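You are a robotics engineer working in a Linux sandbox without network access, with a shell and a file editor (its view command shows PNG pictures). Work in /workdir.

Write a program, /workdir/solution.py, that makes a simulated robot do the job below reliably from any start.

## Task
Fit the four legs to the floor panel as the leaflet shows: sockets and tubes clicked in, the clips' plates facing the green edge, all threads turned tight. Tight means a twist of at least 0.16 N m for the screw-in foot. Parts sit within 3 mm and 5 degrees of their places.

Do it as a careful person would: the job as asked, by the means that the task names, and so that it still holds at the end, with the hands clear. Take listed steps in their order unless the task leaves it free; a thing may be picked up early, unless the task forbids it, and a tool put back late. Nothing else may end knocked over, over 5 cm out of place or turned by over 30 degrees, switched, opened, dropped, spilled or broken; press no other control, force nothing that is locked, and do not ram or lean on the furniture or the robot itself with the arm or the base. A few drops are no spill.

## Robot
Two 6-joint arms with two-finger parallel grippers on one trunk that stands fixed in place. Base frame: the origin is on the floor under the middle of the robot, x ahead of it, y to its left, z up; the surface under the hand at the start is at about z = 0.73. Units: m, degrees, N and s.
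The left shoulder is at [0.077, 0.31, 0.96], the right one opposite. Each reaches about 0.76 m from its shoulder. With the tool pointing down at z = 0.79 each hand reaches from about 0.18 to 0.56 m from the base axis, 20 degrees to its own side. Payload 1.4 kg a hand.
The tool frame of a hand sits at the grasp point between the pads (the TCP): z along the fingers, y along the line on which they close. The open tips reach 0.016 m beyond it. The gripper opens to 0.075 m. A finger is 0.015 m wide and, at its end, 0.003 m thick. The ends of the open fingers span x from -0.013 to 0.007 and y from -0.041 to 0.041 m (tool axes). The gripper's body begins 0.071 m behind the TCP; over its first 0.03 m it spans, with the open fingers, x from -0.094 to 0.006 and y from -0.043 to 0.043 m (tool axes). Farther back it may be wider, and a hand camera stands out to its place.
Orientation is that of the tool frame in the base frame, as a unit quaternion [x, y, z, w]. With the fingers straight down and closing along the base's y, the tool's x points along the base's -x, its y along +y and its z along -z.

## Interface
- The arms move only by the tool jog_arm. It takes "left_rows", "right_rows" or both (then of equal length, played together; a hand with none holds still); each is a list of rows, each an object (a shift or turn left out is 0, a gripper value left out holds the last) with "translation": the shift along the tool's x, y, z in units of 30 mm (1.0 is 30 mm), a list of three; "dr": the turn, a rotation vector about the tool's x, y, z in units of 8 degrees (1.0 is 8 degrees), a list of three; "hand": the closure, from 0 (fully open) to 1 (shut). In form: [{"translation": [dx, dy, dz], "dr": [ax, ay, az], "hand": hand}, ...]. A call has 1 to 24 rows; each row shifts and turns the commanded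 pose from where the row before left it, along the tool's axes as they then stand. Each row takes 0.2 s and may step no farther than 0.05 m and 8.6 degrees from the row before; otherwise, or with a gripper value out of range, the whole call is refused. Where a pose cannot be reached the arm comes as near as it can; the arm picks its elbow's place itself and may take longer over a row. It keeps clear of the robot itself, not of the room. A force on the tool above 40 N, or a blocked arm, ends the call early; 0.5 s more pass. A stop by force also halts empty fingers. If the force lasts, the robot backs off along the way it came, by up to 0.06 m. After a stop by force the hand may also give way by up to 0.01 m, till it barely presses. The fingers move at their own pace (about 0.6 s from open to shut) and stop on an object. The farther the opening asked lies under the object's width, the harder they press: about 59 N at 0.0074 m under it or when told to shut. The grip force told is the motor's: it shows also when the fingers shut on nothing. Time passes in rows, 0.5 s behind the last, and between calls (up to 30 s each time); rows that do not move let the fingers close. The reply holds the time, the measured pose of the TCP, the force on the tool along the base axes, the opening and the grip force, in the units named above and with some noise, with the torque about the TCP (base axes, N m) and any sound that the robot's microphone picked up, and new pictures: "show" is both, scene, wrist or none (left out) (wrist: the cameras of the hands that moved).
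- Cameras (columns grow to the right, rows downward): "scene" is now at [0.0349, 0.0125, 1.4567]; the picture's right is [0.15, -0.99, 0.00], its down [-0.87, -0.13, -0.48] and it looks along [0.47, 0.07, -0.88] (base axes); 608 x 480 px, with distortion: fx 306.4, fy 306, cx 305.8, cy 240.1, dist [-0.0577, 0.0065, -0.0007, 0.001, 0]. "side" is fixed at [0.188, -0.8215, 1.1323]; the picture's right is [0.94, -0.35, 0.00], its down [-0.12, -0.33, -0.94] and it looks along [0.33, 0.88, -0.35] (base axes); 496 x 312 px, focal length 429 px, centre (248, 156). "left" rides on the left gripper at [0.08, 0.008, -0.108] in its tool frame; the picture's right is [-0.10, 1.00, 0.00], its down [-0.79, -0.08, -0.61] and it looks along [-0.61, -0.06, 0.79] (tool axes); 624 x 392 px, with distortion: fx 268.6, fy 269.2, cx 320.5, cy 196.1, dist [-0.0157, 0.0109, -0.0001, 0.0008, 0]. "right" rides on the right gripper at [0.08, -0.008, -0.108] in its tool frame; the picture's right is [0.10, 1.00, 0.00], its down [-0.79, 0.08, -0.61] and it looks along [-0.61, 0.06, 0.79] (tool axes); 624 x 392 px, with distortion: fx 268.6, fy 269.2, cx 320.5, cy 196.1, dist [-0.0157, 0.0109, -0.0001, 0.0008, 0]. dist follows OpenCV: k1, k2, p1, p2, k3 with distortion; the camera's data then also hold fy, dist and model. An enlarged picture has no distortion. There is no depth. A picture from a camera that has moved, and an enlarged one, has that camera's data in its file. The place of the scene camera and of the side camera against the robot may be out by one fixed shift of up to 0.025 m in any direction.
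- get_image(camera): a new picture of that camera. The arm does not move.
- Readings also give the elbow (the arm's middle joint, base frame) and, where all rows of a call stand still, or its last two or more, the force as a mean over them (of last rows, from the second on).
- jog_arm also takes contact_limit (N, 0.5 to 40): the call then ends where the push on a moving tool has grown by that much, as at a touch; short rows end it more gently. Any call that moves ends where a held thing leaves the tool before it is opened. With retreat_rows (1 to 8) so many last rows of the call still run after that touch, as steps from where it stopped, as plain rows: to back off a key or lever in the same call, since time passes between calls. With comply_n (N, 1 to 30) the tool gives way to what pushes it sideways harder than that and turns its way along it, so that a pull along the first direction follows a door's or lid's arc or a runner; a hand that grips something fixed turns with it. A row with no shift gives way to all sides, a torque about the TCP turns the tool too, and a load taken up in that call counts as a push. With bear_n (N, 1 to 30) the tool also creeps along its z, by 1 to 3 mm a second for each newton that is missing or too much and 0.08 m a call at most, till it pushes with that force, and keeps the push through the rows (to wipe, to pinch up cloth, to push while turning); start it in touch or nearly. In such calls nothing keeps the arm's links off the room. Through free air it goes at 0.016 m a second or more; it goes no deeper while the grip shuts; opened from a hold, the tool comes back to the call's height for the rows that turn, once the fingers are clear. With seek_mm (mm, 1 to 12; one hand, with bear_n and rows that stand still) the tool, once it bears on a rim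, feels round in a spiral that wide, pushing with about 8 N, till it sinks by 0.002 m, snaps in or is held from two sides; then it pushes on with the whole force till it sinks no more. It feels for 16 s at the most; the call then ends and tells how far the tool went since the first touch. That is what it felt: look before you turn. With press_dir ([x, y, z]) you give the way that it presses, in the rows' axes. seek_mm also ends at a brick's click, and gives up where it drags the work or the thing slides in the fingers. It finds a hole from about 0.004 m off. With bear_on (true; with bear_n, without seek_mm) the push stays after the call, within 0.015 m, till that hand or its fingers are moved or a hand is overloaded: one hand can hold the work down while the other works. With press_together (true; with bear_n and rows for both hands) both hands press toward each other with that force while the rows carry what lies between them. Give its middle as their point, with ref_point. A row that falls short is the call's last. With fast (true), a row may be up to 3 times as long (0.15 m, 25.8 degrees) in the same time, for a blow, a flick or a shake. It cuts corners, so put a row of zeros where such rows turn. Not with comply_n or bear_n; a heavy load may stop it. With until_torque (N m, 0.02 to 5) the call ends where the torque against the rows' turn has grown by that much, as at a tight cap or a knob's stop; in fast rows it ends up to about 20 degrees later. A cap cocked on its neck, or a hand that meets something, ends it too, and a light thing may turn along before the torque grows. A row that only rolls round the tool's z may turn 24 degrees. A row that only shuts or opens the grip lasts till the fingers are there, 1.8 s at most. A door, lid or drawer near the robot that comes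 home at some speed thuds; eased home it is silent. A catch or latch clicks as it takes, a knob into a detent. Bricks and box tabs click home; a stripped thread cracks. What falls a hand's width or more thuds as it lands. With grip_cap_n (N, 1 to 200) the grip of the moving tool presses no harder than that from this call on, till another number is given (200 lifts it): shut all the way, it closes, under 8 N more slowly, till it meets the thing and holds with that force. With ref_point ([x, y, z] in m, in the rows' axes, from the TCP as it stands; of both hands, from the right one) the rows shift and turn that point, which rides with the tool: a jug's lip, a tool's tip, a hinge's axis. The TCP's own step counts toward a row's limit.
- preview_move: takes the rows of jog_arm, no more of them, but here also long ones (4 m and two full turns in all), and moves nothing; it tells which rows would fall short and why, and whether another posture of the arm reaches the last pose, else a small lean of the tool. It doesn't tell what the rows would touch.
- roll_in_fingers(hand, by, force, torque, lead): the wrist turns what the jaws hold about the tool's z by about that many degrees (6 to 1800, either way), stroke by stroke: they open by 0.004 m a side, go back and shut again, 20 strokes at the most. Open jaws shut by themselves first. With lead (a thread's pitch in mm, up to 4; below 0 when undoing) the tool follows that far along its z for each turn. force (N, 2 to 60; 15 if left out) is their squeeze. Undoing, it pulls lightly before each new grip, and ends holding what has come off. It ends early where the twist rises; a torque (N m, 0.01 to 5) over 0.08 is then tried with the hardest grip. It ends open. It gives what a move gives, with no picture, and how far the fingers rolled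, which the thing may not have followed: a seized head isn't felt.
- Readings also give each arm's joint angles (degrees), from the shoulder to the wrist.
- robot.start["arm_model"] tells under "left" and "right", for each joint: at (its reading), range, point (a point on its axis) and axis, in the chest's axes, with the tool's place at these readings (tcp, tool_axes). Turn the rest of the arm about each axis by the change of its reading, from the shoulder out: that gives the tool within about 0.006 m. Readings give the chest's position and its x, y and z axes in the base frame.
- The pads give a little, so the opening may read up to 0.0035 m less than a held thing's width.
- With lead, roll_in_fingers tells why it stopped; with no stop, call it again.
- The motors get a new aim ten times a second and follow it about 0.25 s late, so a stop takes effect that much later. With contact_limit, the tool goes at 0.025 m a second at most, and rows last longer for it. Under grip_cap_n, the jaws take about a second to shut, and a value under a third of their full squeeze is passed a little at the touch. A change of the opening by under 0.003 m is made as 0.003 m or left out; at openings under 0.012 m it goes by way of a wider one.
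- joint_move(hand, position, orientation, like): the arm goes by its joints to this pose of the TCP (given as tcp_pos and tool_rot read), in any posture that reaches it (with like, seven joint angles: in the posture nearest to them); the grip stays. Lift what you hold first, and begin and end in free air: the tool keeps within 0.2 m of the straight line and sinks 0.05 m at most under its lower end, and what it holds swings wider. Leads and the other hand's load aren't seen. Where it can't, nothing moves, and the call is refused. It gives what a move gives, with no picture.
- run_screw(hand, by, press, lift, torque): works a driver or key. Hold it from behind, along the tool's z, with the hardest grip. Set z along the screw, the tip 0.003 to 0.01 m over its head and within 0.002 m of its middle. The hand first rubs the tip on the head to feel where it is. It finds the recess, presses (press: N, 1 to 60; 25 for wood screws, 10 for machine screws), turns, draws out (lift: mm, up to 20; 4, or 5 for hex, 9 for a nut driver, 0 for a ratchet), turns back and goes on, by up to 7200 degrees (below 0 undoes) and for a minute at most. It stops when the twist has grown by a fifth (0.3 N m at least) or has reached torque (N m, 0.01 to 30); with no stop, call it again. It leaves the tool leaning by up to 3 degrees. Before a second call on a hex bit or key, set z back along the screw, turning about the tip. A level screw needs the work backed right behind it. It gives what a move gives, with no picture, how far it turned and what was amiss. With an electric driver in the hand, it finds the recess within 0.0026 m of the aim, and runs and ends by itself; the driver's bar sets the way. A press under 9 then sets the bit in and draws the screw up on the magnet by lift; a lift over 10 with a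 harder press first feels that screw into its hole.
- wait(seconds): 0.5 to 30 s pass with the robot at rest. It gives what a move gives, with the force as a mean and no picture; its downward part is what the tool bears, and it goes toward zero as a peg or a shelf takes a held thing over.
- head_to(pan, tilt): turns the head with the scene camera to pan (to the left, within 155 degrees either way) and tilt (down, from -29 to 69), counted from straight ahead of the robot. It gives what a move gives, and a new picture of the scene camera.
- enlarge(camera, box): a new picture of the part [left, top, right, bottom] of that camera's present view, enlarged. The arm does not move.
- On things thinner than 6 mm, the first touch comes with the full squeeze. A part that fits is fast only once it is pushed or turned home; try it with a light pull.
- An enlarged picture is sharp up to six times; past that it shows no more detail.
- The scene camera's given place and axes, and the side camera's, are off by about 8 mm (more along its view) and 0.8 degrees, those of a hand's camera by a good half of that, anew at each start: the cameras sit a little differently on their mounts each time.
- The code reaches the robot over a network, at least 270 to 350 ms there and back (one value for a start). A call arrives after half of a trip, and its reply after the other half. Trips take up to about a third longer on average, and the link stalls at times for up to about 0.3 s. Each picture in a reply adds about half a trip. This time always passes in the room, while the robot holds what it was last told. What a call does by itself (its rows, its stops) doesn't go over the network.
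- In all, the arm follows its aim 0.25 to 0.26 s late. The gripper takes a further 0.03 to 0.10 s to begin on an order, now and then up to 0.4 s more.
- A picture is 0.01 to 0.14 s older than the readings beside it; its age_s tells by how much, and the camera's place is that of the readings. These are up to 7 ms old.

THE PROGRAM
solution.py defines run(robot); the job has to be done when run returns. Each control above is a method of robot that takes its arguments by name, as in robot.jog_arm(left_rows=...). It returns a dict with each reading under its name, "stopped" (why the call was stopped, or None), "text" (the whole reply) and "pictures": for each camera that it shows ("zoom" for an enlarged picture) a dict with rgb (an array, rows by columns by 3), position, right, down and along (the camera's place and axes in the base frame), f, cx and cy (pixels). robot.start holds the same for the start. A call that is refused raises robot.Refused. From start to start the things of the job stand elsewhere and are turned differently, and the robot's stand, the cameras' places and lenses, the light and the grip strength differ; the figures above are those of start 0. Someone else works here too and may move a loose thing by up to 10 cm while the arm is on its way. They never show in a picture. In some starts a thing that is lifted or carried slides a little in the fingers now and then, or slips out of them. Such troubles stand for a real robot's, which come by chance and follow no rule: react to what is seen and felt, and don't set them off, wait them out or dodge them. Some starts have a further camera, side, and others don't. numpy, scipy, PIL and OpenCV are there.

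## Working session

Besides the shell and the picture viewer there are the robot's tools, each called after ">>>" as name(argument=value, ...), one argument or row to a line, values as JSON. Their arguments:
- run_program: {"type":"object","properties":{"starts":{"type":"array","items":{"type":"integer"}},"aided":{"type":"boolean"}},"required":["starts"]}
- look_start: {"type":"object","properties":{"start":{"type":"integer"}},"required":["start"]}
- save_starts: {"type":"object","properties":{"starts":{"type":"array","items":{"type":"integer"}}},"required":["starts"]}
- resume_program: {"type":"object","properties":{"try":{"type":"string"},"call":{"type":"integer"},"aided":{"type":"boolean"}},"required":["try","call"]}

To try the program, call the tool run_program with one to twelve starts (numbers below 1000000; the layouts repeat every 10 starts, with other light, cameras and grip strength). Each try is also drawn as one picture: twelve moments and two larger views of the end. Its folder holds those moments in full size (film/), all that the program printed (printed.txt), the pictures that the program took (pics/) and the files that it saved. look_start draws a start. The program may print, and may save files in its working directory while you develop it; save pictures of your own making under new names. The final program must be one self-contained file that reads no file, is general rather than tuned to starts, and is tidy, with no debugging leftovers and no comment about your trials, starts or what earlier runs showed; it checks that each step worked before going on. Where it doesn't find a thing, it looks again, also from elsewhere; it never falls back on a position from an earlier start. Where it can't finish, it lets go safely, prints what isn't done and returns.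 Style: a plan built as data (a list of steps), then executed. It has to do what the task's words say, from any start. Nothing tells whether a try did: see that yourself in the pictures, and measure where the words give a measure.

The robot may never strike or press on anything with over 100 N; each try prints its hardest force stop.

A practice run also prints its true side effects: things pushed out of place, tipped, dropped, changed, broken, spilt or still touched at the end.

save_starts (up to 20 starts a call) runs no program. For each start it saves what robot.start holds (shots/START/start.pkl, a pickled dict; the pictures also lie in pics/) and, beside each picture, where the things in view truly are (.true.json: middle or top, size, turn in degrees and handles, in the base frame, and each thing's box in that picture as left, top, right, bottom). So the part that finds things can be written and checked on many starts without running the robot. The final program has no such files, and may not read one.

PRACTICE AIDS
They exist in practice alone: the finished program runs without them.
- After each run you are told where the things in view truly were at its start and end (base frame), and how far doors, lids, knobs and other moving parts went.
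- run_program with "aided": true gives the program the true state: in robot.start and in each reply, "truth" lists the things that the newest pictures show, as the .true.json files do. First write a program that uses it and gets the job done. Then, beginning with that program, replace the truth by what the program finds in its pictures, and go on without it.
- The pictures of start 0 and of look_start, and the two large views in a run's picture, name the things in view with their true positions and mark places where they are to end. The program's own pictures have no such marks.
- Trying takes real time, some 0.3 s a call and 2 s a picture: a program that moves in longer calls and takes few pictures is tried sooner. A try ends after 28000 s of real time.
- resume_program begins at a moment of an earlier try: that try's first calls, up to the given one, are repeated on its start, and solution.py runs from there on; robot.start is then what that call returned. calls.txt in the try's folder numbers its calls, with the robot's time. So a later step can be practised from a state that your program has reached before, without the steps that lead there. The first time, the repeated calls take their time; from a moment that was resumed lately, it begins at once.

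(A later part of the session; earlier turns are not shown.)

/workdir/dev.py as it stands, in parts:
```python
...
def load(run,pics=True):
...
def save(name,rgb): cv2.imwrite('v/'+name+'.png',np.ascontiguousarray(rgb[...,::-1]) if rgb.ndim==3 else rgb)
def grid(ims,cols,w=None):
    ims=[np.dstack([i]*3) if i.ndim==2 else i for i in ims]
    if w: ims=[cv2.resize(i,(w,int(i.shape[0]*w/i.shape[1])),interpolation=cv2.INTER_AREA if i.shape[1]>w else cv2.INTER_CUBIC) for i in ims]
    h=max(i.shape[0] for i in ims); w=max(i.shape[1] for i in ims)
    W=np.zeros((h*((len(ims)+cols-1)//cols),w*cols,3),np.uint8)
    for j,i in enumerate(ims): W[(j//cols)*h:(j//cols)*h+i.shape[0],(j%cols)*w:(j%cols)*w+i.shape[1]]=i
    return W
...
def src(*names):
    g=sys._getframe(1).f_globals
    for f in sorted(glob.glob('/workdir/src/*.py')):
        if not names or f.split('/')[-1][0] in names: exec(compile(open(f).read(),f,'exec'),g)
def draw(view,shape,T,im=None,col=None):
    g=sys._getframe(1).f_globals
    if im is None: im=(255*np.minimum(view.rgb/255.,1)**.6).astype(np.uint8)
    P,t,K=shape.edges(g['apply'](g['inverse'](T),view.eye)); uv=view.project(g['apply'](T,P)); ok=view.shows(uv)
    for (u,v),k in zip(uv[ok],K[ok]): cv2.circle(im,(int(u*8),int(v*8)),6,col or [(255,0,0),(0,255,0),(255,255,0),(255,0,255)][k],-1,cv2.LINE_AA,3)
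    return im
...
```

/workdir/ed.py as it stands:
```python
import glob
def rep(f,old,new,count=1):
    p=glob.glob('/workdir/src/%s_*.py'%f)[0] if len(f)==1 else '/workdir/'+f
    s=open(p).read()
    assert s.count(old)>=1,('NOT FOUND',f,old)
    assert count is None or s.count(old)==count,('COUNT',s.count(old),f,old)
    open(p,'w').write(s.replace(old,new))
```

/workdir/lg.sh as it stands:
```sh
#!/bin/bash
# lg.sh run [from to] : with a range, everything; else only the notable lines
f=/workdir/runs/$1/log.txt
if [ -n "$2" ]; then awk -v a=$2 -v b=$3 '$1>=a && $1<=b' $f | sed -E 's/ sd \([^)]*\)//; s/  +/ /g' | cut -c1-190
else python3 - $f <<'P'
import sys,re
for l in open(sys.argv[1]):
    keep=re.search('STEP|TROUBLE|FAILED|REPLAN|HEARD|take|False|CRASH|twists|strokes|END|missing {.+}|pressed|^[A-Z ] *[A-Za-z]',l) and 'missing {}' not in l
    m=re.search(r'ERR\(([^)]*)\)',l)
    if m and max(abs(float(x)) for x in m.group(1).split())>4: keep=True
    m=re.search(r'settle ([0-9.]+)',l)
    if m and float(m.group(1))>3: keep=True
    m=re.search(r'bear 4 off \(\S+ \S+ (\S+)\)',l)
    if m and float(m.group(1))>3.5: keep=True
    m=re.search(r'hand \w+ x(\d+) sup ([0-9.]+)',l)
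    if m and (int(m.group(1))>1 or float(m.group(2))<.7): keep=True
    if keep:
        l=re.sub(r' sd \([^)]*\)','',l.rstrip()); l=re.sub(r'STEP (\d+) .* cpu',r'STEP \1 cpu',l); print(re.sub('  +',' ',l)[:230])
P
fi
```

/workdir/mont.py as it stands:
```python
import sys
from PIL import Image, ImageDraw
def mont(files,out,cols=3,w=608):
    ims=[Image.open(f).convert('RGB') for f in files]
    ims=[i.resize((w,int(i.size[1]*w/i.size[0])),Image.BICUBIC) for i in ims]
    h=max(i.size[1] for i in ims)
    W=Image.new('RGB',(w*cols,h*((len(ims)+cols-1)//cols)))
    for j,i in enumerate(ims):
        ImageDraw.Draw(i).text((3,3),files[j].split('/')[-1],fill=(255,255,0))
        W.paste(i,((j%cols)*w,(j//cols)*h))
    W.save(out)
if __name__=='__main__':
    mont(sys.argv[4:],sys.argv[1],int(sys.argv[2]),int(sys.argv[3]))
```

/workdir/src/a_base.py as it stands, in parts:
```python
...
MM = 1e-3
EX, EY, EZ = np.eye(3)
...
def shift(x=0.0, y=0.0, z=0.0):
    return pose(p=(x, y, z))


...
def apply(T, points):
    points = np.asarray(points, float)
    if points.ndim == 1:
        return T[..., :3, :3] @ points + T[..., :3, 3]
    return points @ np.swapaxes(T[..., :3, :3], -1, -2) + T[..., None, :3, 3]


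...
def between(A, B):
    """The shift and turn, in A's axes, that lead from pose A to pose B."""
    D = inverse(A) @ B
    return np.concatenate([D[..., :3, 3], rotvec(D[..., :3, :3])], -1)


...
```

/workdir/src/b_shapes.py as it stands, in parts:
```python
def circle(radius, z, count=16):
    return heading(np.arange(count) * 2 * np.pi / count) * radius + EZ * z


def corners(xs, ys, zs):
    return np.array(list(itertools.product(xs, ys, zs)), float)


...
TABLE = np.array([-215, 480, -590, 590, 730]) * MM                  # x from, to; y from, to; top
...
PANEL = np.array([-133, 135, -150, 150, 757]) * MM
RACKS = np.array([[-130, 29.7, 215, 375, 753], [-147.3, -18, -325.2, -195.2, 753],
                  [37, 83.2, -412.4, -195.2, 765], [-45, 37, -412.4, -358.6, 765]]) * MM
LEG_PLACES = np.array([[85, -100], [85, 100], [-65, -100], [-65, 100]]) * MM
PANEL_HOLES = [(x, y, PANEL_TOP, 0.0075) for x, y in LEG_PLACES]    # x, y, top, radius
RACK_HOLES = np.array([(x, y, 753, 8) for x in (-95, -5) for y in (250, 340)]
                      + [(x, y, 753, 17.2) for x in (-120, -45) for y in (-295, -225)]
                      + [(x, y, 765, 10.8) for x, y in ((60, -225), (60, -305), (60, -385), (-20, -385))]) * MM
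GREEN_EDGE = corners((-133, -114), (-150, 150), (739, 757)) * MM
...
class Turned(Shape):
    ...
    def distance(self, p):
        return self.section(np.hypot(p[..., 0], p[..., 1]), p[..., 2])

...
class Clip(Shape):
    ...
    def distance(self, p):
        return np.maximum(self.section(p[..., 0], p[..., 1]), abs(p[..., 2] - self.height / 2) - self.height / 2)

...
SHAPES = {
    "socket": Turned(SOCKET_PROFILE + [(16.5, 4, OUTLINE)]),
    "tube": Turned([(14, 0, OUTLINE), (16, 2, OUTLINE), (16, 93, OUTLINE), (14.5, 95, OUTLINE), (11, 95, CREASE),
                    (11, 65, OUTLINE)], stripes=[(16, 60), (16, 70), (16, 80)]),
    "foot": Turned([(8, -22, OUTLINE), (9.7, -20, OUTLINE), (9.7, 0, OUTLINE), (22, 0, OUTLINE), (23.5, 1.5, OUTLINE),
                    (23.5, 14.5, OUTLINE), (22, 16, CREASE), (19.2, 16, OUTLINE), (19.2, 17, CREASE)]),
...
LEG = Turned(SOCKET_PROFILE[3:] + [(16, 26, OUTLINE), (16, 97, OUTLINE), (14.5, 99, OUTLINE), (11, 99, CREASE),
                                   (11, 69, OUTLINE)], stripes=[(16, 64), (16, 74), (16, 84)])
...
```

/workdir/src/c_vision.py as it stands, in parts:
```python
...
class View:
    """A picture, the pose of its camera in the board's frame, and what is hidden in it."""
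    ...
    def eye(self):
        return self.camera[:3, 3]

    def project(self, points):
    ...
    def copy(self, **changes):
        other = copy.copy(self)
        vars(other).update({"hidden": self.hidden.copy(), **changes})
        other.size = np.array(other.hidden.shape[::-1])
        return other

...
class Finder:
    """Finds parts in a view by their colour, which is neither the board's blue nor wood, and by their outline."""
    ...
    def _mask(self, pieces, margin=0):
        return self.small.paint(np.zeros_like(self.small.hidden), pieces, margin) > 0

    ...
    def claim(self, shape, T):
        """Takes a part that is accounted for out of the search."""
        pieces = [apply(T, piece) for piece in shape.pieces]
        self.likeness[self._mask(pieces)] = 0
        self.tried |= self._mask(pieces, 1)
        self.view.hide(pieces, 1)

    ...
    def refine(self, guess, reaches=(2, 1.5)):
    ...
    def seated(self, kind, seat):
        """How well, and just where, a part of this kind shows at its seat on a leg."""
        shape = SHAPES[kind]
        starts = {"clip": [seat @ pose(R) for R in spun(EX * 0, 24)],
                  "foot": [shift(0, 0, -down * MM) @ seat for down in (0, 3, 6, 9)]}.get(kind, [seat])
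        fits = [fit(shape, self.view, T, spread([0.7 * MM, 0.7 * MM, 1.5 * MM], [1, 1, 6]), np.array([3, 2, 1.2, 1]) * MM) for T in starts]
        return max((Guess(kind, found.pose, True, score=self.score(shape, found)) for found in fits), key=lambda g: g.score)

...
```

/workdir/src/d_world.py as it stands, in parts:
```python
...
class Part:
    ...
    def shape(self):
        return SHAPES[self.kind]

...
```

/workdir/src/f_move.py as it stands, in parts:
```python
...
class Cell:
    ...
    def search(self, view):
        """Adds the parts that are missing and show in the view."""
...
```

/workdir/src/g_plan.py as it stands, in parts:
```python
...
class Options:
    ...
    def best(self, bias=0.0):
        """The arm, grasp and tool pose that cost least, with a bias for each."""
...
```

View /workdir/v/a.png

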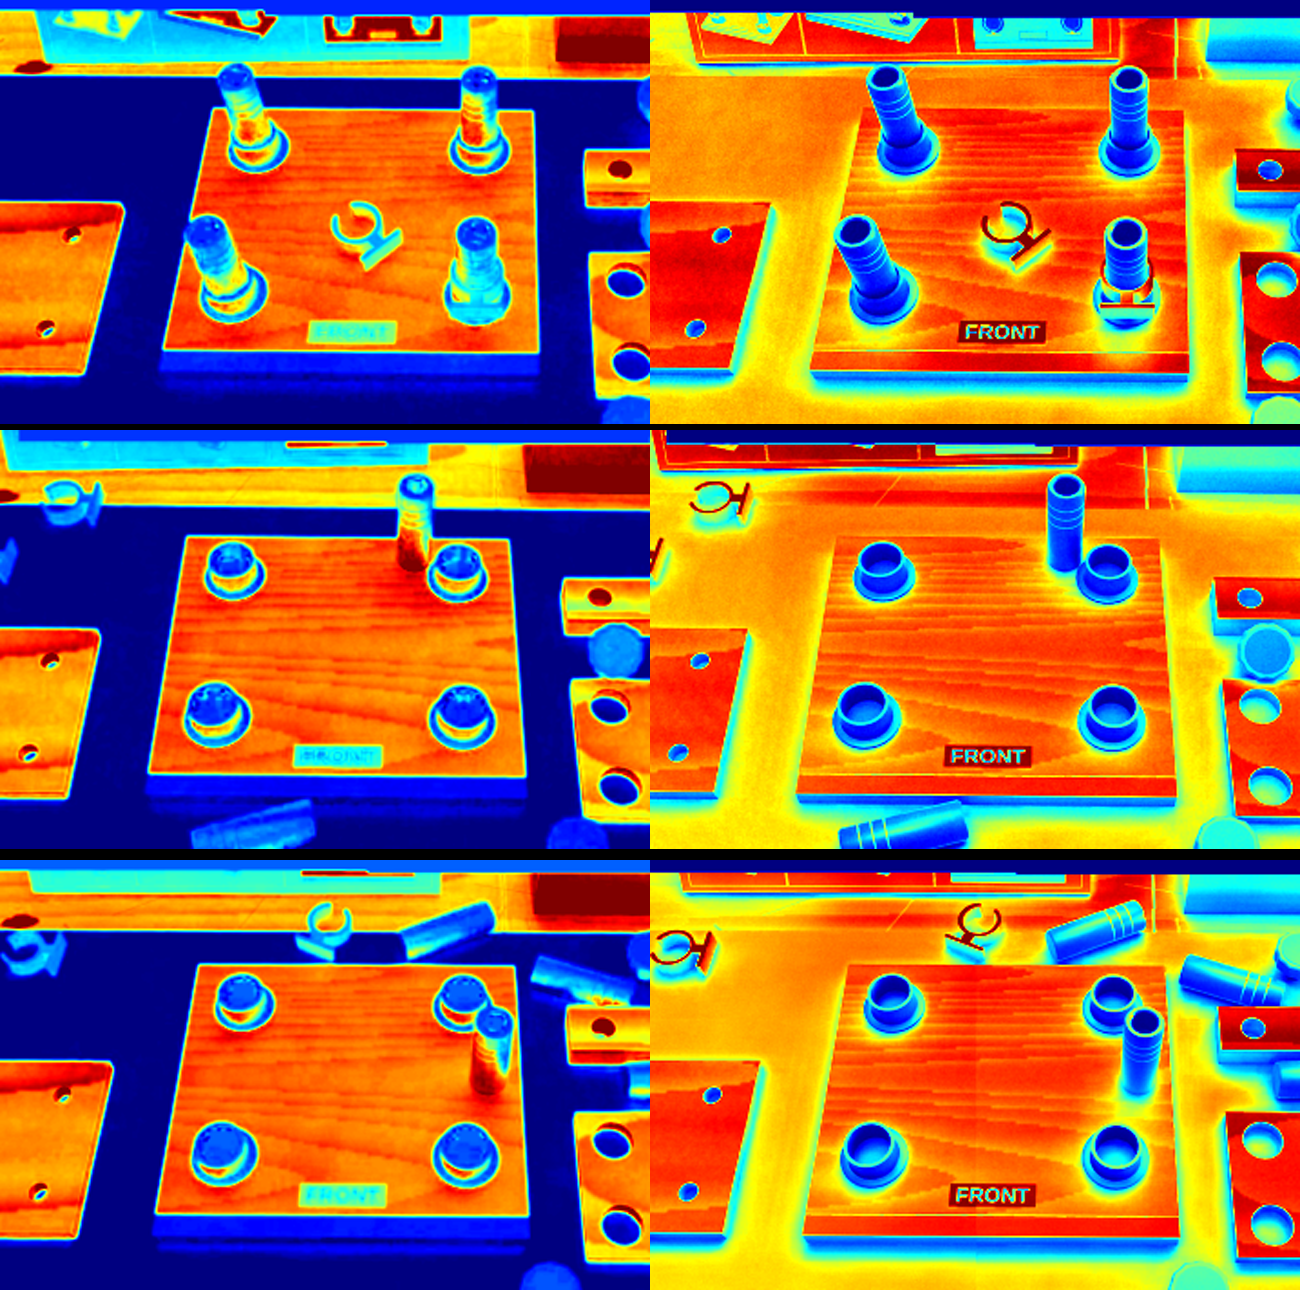

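```bash
cd /workdir && ls runs/017_start0/dbg | tr '\n' ' ' | cut -c1-2000 | grep -o '03[0-9]*_search.jpg' ; python mont.py v/a.png 2 700 runs/017_start0/dbg/0385_search.jpg runs/017_start0/dbg/0340_sight.jpg; cat /tmp/det.txt /tmp/pl.txt
```

```text
0340_search.jpg
0355_search.jpg
0371_search.jpg
0384_search.jpg
0385_search.jpgcat: /tmp/pl.txt: No such file or directory
```

View /workdir/v/a.png

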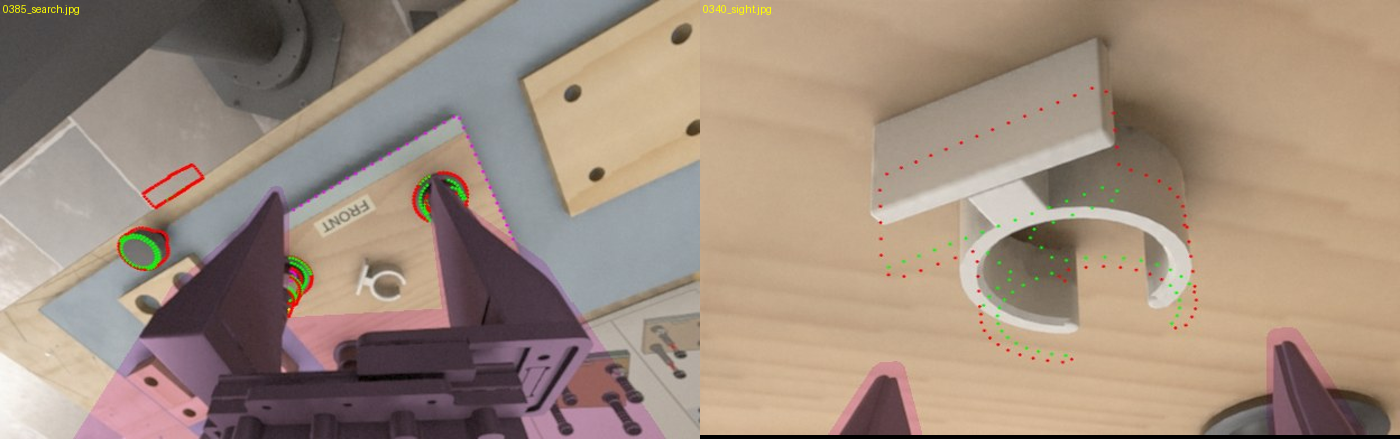

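```bash
cd /workdir && export OMP_NUM_THREADS=1 OPENBLAS_NUM_THREADS=1 && python - <<'E'
from ed import rep
# --- shapes: mounted parts
rep('b','''    dark, round = True, True

    def finish(''','''    dark, round = True, True
    carrier = None

    def mounted(self, carrier, height):
        """The same part at a height on another, which hides some of it."""
        other = copy.copy(self)
        other.carrier, other.lift = carrier, EZ * height
        return other

    def finish(''')
rep('b','''        on_left, on_right =''','''        if self.carrier:
            rays = (points + self.lift)[:, None] + np.arange(3 * MM, 0.1, 2 * MM)[:, None] * toward[:, None]
            seen &= self.carrier.distance(rays).min(1) > 0.5 * MM
        on_left, on_right =''')
rep('b','''FIXTURE_EDGES =''','''MOUNTED = {"socket": SHAPES["socket"], "tube": SHAPES["tube"].mounted(SHAPES["socket"], 0.004),
           "clip": SHAPES["clip"].mounted(LEG, 0.026), "foot": SHAPES["foot"].mounted(LEG, 0.104)}
FIXTURE_EDGES =''')
rep('b','''GREEN_EDGE = corners((-133, -114), (-150, 150), (739, 757)) * MM''','''PANEL_MARKS = [corners((-133, -114), (-150, 150), (739, 757)) * MM,     # the green edge and the label
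               corners((-109, -88), (-36, 36), [757]) * MM]''')
rep('d','''        return SHAPES[self.kind]

    @property
    def middle''','''        return (SHAPES if self.leg is None else MOUNTED)[self.kind]

    @property
    def middle''')
# --- finder
rep('c','''        plain = self.zone & ~self._mask([apply(panel, GREEN_EDGE)], 1)
        self.likeness = np.where(plain, np.maximum(coloured, np.where(tone < 1.0, dark, -1)), np.maximum(dark, 0))
''','''        plain = self.zone & ~self._mask([apply(panel, mark) for mark in PANEL_MARKS], 1)
        self.likeness = np.where(plain, np.maximum(coloured, np.where(tone < 1.0, dark, -1)), np.maximum(dark, 0))
        for T, blocks, holes in ((np.eye(4), RACKS, RACK_HOLES), (panel, [PANEL], PANEL_HOLES)):
            bores = self._mask([apply(T, circle(r + 2 * MM, z) + [x, y, 0]) for x, y, z, r in holes])
            for block in blocks:
                x0, x1, y0, y1, z = block + np.array([3, -3, 3, -3, 0]) * MM
                top = self._mask([apply(T, corners((x0, x1), (y0, y1), [z]))]) & plain & ~bores & (small.hidden == 0)
                if top.sum() > 100:
                    shade, tint = (image[top] / np.percentile(image[top], 65) for image in (light, tone))
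                    self.likeness[top] = np.maximum(self.likeness[top], np.clip(np.maximum(0.58 - shade, 0.78 - tint) / 0.07, -1, 1))
''')
rep('c','''        shape = SHAPES[kind]
        starts = {"clip"''','''        shape = MOUNTED[kind]
        starts = {"clip"''')
rep('c','''    def search(self):
        """Returns a guess for each part that shows and has not been claimed."""
        parts = []
        for _ in range(40):''','''    def search(self, hints=()):
        """Returns a guess for each part that shows and has not been claimed. The hints are tried first."""
        parts = []
        for hint in hints:
            found = max((self.refine(hint, reaches) for reaches in ((2, 1.5), (5, 3, 2))), key=lambda g: g.score)
            if found.score > 0.7:
                parts.append(found)
                self.claim(SHAPES[found.kind], found.pose)
        for _ in range(40):''')
rep('c','''            if best and best.score > 0.55:
''','''            if best and best.score > 0.55 and apply(best.pose, SHAPES[best.kind].middle)[0] > TABLE[0] + 0.005:
''')
E
cat > t.py <<'E'
from dev import *
import time
src('a','b','c')
ims=[]
for i,(d,panel) in enumerate(pickle.load(open('data/hv3.pkl','rb'))):
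    v=View.__new__(View); v.__dict__.update(d); t=time.time()
    F=Finder(v.copy(),panel); like=cv2.resize(((F.likeness+1)*127).astype(np.uint8),v.rgb.shape[1::-1])
    im=None
    if i==0:
        for leg in range(4):
            for k,h in (('foot',.865),('clip',.783)):
                g=F.seated(k,panel@shift(*LEG_PLACES[leg],h)); print(k,leg,'%.2f'%g.score,between(panel@shift(*LEG_PLACES[leg],h),g.pose)*[1e3,1e3,1e3,57,57,57])
                if g.score>.5: im=draw(v,MOUNTED[k],g.pose,im); F.claim(SHAPES[k],g.pose)
    for leg in range(4): F.claim(LEG if i==0 else SHAPES['socket'],panel@shift(*LEG_PLACES[leg],.757))
    gs=F.search(); print(' '.join('%s%.2f'%(g.kind[:2],g.score) for g in gs),'%.0fs'%(time.time()-t))
    for g in gs: im=draw(v,SHAPES[g.kind],g.pose,im)
    u=v.project(corners((-.2,.2),(-.42,.36),(.74,.8))); lo=u.min(0).astype(int).clip(0); hi=u.max(0).astype(int)
    ims+=[im[lo[1]:hi[1],lo[0]:hi[0]],like[lo[1]:hi[1],lo[0]:hi[0]]]
save('a',grid(ims,2,900))
E
python t.py; cat /tmp/det.txt /tmp/pl.txt
```

```text
foot 0 -0.10 [-0.0583  0.3858 -9.0684 -0.2298 -0.1342 -0.    ]
clip 0 0.33 [  0.2576   0.2083   0.666    0.0282   0.3167 149.2178]
foot 1 0.12 [ -0.5465   0.5198 -10.0861  -0.1715  -0.6676   0.    ]
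clip 1 0.35 [   0.3688    0.0006    0.8899   -0.0048    0.2161 -104.5031]
foot 2 -0.09 [-0.2283 -0.0965 -6.6171  0.0099 -0.3546 -0.    ]
clip 2 0.94 [ 0.1998 -0.1228 -0.1682  0.2623  0.7694  0.5483]
foot 3 0.05 [-0.1833 -0.3411 -9.8416  0.5021 -0.0762 -0.    ]
clip 3 0.39 [  0.3936  -0.3737   0.1285   0.1811   0.1797 -89.4488]
fo0.76 fo0.72 fo0.88 fo0.83 cl0.81 9s
fo0.85 fo0.80 tu0.83 tu0.67 fo0.74 tu0.70 tu0.80 cl0.78 cl0.82 fo0.74 8s
fo0.88 fo0.91 tu0.73 fo0.87 fo0.71 tu0.78 tu0.80 tu0.67 cl0.83 cl0.83 8s
0 14 13.2s sup 0.73 0.99 [-0.1  0. ] s0.88 f0.85 t0.82 s0.86 f0.83 s0.87 f0.89 s0.87 f0.84 t0.85 t0.74 t0.76 c0.88 c0.85
1 14 9.1s sup 0.71 0.99 [-0.1 -0.1] s0.94 f0.90 s0.96 s0.98 s0.88 f0.79 f0.91 t0.69 f0.80 t0.83 t0.79 t0.79 c0.82 c0.87
2 14 9.5s sup 0.75 0.99 [0.  0.1] s0.92 f0.89 f0.86 t0.90 t0.73 s0.87 s0.86 t0.77 s0.85 f0.75 t0.76 c0.82 c0.85 f0.82
3 14 9.7s sup 0.67 0.99 [-0.2  0. ] s0.82 f0.86 s0.98 f0.81 f0.81 f0.81 t0.89 t0.87 s0.87 t0.87 s0.93 t0.71 c0.78 c0.82
4 14 12.1s sup 0.66 0.99 [-0. -0.] f0.92 f0.91 s0.85 t0.73 s0.86 s0.95 f0.92 s0.91 f0.69 t0.72 t0.79 t0.75 c0.85 c0.86
5 14 9.5s sup 0.82 0.99 [ 0.1 -0.1] s0.87 f0.96 f0.73 f0.91 s0.96 t0.76 s0.89 f0.87 s0.92 t0.78 t0.85 t0.79 c0.87 c0.82
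6 14 10.0s sup 0.73 0.99 [-0.  -0.1] s0.90 f0.84 s0.97 s0.98 f0.79 t0.83 f0.75 t0.85 t0.80 s0.85 t0.78 f0.63 c0.88 c0.84
7 14 8.3s sup 0.72 0.99 [-0.  -0.1] f0.88 f0.87 s0.96 s0.84 s0.89 f0.81 t0.66 t0.83 s0.89 t0.80 f0.82 t0.85 c0.83 c0.87
8 14 10.0s sup 0.70 0.99 [ 0.2 -0. ] s0.81 s0.97 t0.81 f0.80 t0.78 t0.76 f0.66 f0.88 f0.90 s0.86 t0.81 s0.83 c0.88 c0.70
9 14 9.4s sup 0.73 0.99 [ 0. -0.] s0.91 f0.95 f0.87 f0.77 s0.78 s0.89 t0.88 s0.88 f0.87 t0.82 t0.79 t0.81 c0.77 c0.89
```

View /workdir/v/a.png

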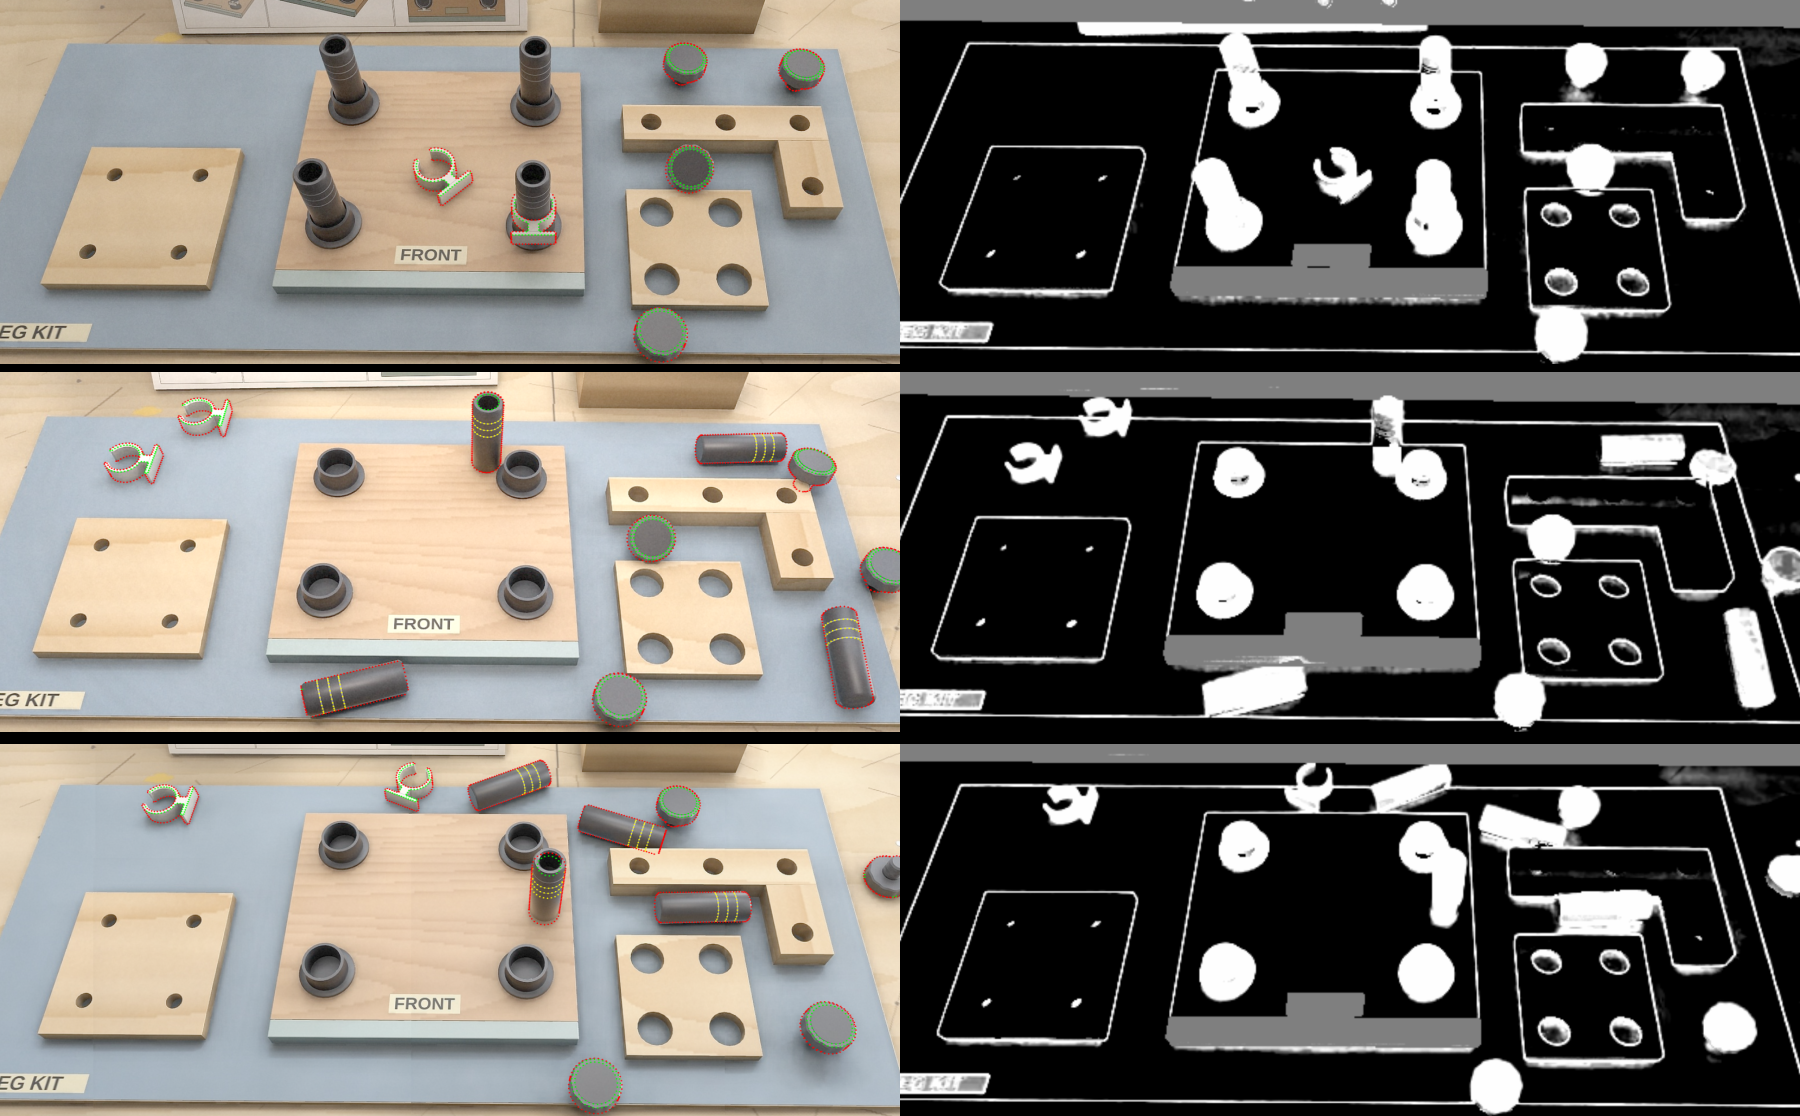

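```bash
cd /workdir && ./lg.sh 017_start4 273 330 | grep -v seated | head -40; cat /tmp/pl.txt
```

```text
 273 508 STEP 9 click in the tube of leg 4 cpu 22
 273 508 move cost 40 to (23.6 -33.6 773.0) t90
 273 508 take tube (179.2 -85.0 755.3) t90 right h62 lean 90
 275 518 fix r OK x1 0.93/27 0.88/14 surprise (-1.1 -0.7 0.2|0.1 0.1 -0.3) panel (1.1 0.1) -0.2
 276 518 sight tube True sup 0.78/133 o0.78 c0.74 / sup 0.57/146 o0.77 c0.12 moved (3.7 -2.3 -3.4|-1.4 -0.6 -1.5) ERR(3.9 -2.1 -3.2) tilt 88.7/90
 276 518 REPLAN
 276 518 move cost 25 to (99.1 220.0 739.0) t0
 276 518 take clip (183.3 32.2 748.3) t1 left h17 lean 32
 280 538 fix l OK x1 0.77/24 0.92/23 surprise (0.8 0.2 -0.3|-0.3 0.3 -0.3) panel (0.9 0.1) -0.1
 281 538 sight clip True sup 0.76/133 o0.73 c0.78 moved (0.0 -2.0 0.2|0.8 -0.0 -0.0) ERR(-0.7 -1.8 0.5) tilt 1.7/0 yaw -25.9/-25.0
 287 549 shut w 0.0403 off (-0.3 -0.1 -0.7|-0.0 0.1 0.0)
 289 556 TROUBLE Trouble('the left arm stopped: stopped in row 18 (left hand): the held thing left the tool; the commanded pose is now the measured one') send < follow < travel < travel_to <
 303 570 head 0 58 0.71/599 0.98/106 panel (-0.1 -0.1) 0.0
 303 570 found f0.94 f0.93 f0.92 f0.71 t0.81 c0.71 c0.71
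 303 570 missing {}
 303 570 STEP 9 click in the tube of leg 4 cpu 33
 303 570 move cost 40 to (23.6 -33.6 773.0) t90
 303 570 take tube (179.2 -84.9 755.4) t90 right h48 lean 90
 305 593 fix r OK x1 0.94/31 0.89/16 surprise (-1.6 1.1 0.9|0.2 -0.2 0.1) panel (0.3 -0.0) 0.0
 306 593 sight tube True sup 0.78/127 o0.75 c0.84 / sup 0.60/142 o0.80 c0.15 moved (2.6 -1.4 -2.6|-1.4 -0.6 -1.0) ERR(2.8 -1.2 -2.2) tilt 88.9/90
 306 593 REPLAN
 306 593 TROUBLE Trouble('no tube can be brought to leg 4') plan_next < bring < click_in < f < execute
 319 609 head 0 58 0.71/599 0.98/106 panel (-0.1 -0.0) 0.0
 319 609 found f0.95 f0.92 f0.92 f0.71 t0.81 c0.70 c0.70
 319 609 missing {}
 319 609 STEP 9 click in the tube of leg 4 cpu 44
 319 609 move cost 42 to (23.6 -33.6 773.0) t90
 319 609 take tube (179.2 -84.9 755.4) t90 right h48 lean 90
 321 632 fix r OK x1 0.94/33 0.83/16 surprise (-1.7 1.2 1.0|0.1 -0.3 0.0) panel (0.3 -0.0) 0.0
 322 632 sight tube True sup 0.82/127 o0.79 c0.88 / sup 0.58/141 o0.74 c0.17 moved (2.9 -1.4 -2.9|-1.4 -0.6 -0.9) ERR(3.1 -1.2 -2.6) tilt 88.8/90
 322 632 REPLAN
 322 632 TROUBLE Trouble('no tube can be brought to leg 4') plan_next < bring < click_in < f < execute
load 0.3 {'socket': 80, 'tube': 258, 'foot': 162, 'clip': 156}
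    s 12:L20/30 | 11:L20/15 | 11:L20/15 | 10:L20/-5
    t 15:R48/35 | 23:L77/-60 | 18:R48/55 | 22:R62/70
    c 13:L17/32 | 24:L17/22@t0>L17/32
    f 13:L9/35 ~L40:80 | 14:L14/20 ~L25:120 | 11:R9/25 ~L5:120 | 15:R9/45 ~L0:120
0 (True, 15) 2s
    s 12:R20/20 | 12:L20/25 | 12:L20/30 | 10:L20/0
    t 23:R77/70 | 26:R48/-55@t0>L77/30 | 25:R62/70 | 34:R20/130@t90>L77/45
    c 14:L17/32 | 25:L15/10@t0>L17/32
    f 12:R9/25 ~R35:120 | 15:R9/45 ~L35:90 | 10:R9/0 ~R0:120 | 11:R9/20 ~L0:120
1 (True, 17) 4s
    s 18:R20/35 | 12:L20/30 | 11:L20/20 | 10:L20/0
    t 21:R77/70 | 19:L85/45 | 21:R62/70 | 38:R48/100@t90>R48/50
    c 18:L17/46 | 30:L17/46@t0>L17/32
    f 14:R9/45 ~R45:60 | 13:L9/35 ~L40:90 | 11:R9/15 ~R10:120 | 17:L14/20 ~L0:120
2 (True, 16) 3s
    s 12:L20/30 | 11:L20/15 | 10:L20/5 | 10:L20/-5
    t 20:R62/60 | 20:L62/60 | 25:R62/-60 | 25:R34/-50@t0>L77/5
    c 15:L17/40 | 23:L15/0@t0>L17/32
    f 13:L9/35 ~L40:80 | 14:L9/40 ~L25:120 | 11:R9/15 ~L5:120 | 15:R9/45 ~L0:120
3 (True, 16) 4s
    s 12:L20/30 | 10:L20/10 | 10:L20/5 | 11:L20/-15
    t 11:R77/25 | 27:R34/-50@t0>L77/15 | 28:R62/70 | 41:L62/130@t90>L77/45
    c 13:L17/32 | 16:L17/32
    f 11:R9/25 ~R30:120 | 11:L9/15 ~L10:120 | 10:R9/0 ~R0:120 | 30:R-16/-140@t93>R9/55 ~L0:120
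4 (True, 17) 7s
    s 14:L20/35 | 10:L20/15 | 11:L20/15 | 10:L20/0
    t 22:R77/70 | 29:R48/-60@t0>L77/15 | 33:R62/100@t90>L77/-35 | 31:R20/100@t90>L77/-35
    c 13:L17/32 | 17:L17/-22
    f 11:R9/20 ~R20:120 | 14:R9/45 ~L15:115 | 10:R9/0 ~R0:120 | 16:R9/-40 ~L0:120
5 (True, 17) 6s
    s 12:L20/30 | 11:L20/15 | 10:L20/5 | 13:L20/35
    t 20:R48/60 | 25:R48/-55@t0>L77/20 | 25:R48/-50 | 35:R62/130@t90>L62/-35
    c 22:L17/46 | 25:L17/22@t0>L17/32
    f 14:R9/40 ~L40:80 | 19:R9/70 ~L25:120 | 18:R14/-15 ~L5:120 | 29:R-16/-130@t93>R9/50 ~L0:120
6 (True, 18) 6s
    s 12:R20/30 | 12:L20/30 | 15:L20/35 | 10:L20/5
    t 11:R77/20 | 20:R77/50 | 32:R77/90@t90>R62/60 | 30:R34/130@t90>L77/45
    c 16:L17/46 | 30:L17/40@t0>L17/32
    f 11:R9/25 ~R25:115 | 13:R9/40 ~L40:80 | 10:R9/0 ~R0:120 | 12:R9/25 ~L5:120
7 (True, 17) 3s
    s 12:R20/30 | 11:L20/25 | 11:L20/20 | 13:L20/35
    t 23:L77/70 | 19:L48/60 | 21:R77/-40 | 26:R85/70
    c 13:L17/32 | 26:L17/32@t0>L17/32
    f 12:R9/30 ~R35:105 | 16:R9/50 ~L35:110 | 11:R9/10 ~R0:120 | 29:R-16/-130@t93>R9/50 ~L0:120
8 (True, 16) 3s
    s 11:L20/25 | 10:L20/10 | 11:L20/-5 | 11:L20/20
    t 22:R77/70 | 25:R62/70 | 30:R34/70@t0>R77/5 | 27:L62/-100@t90>L77/45
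    c 13:L17/32 | 24:L15/0@t0>L17/32
    f 12:R9/30 ~L35:110 | 12:L9/30 ~L10:120 | 10:R9/5 ~L0:120 | 14:R9/40 ~L0:120
9 (True, 17) 4s
```

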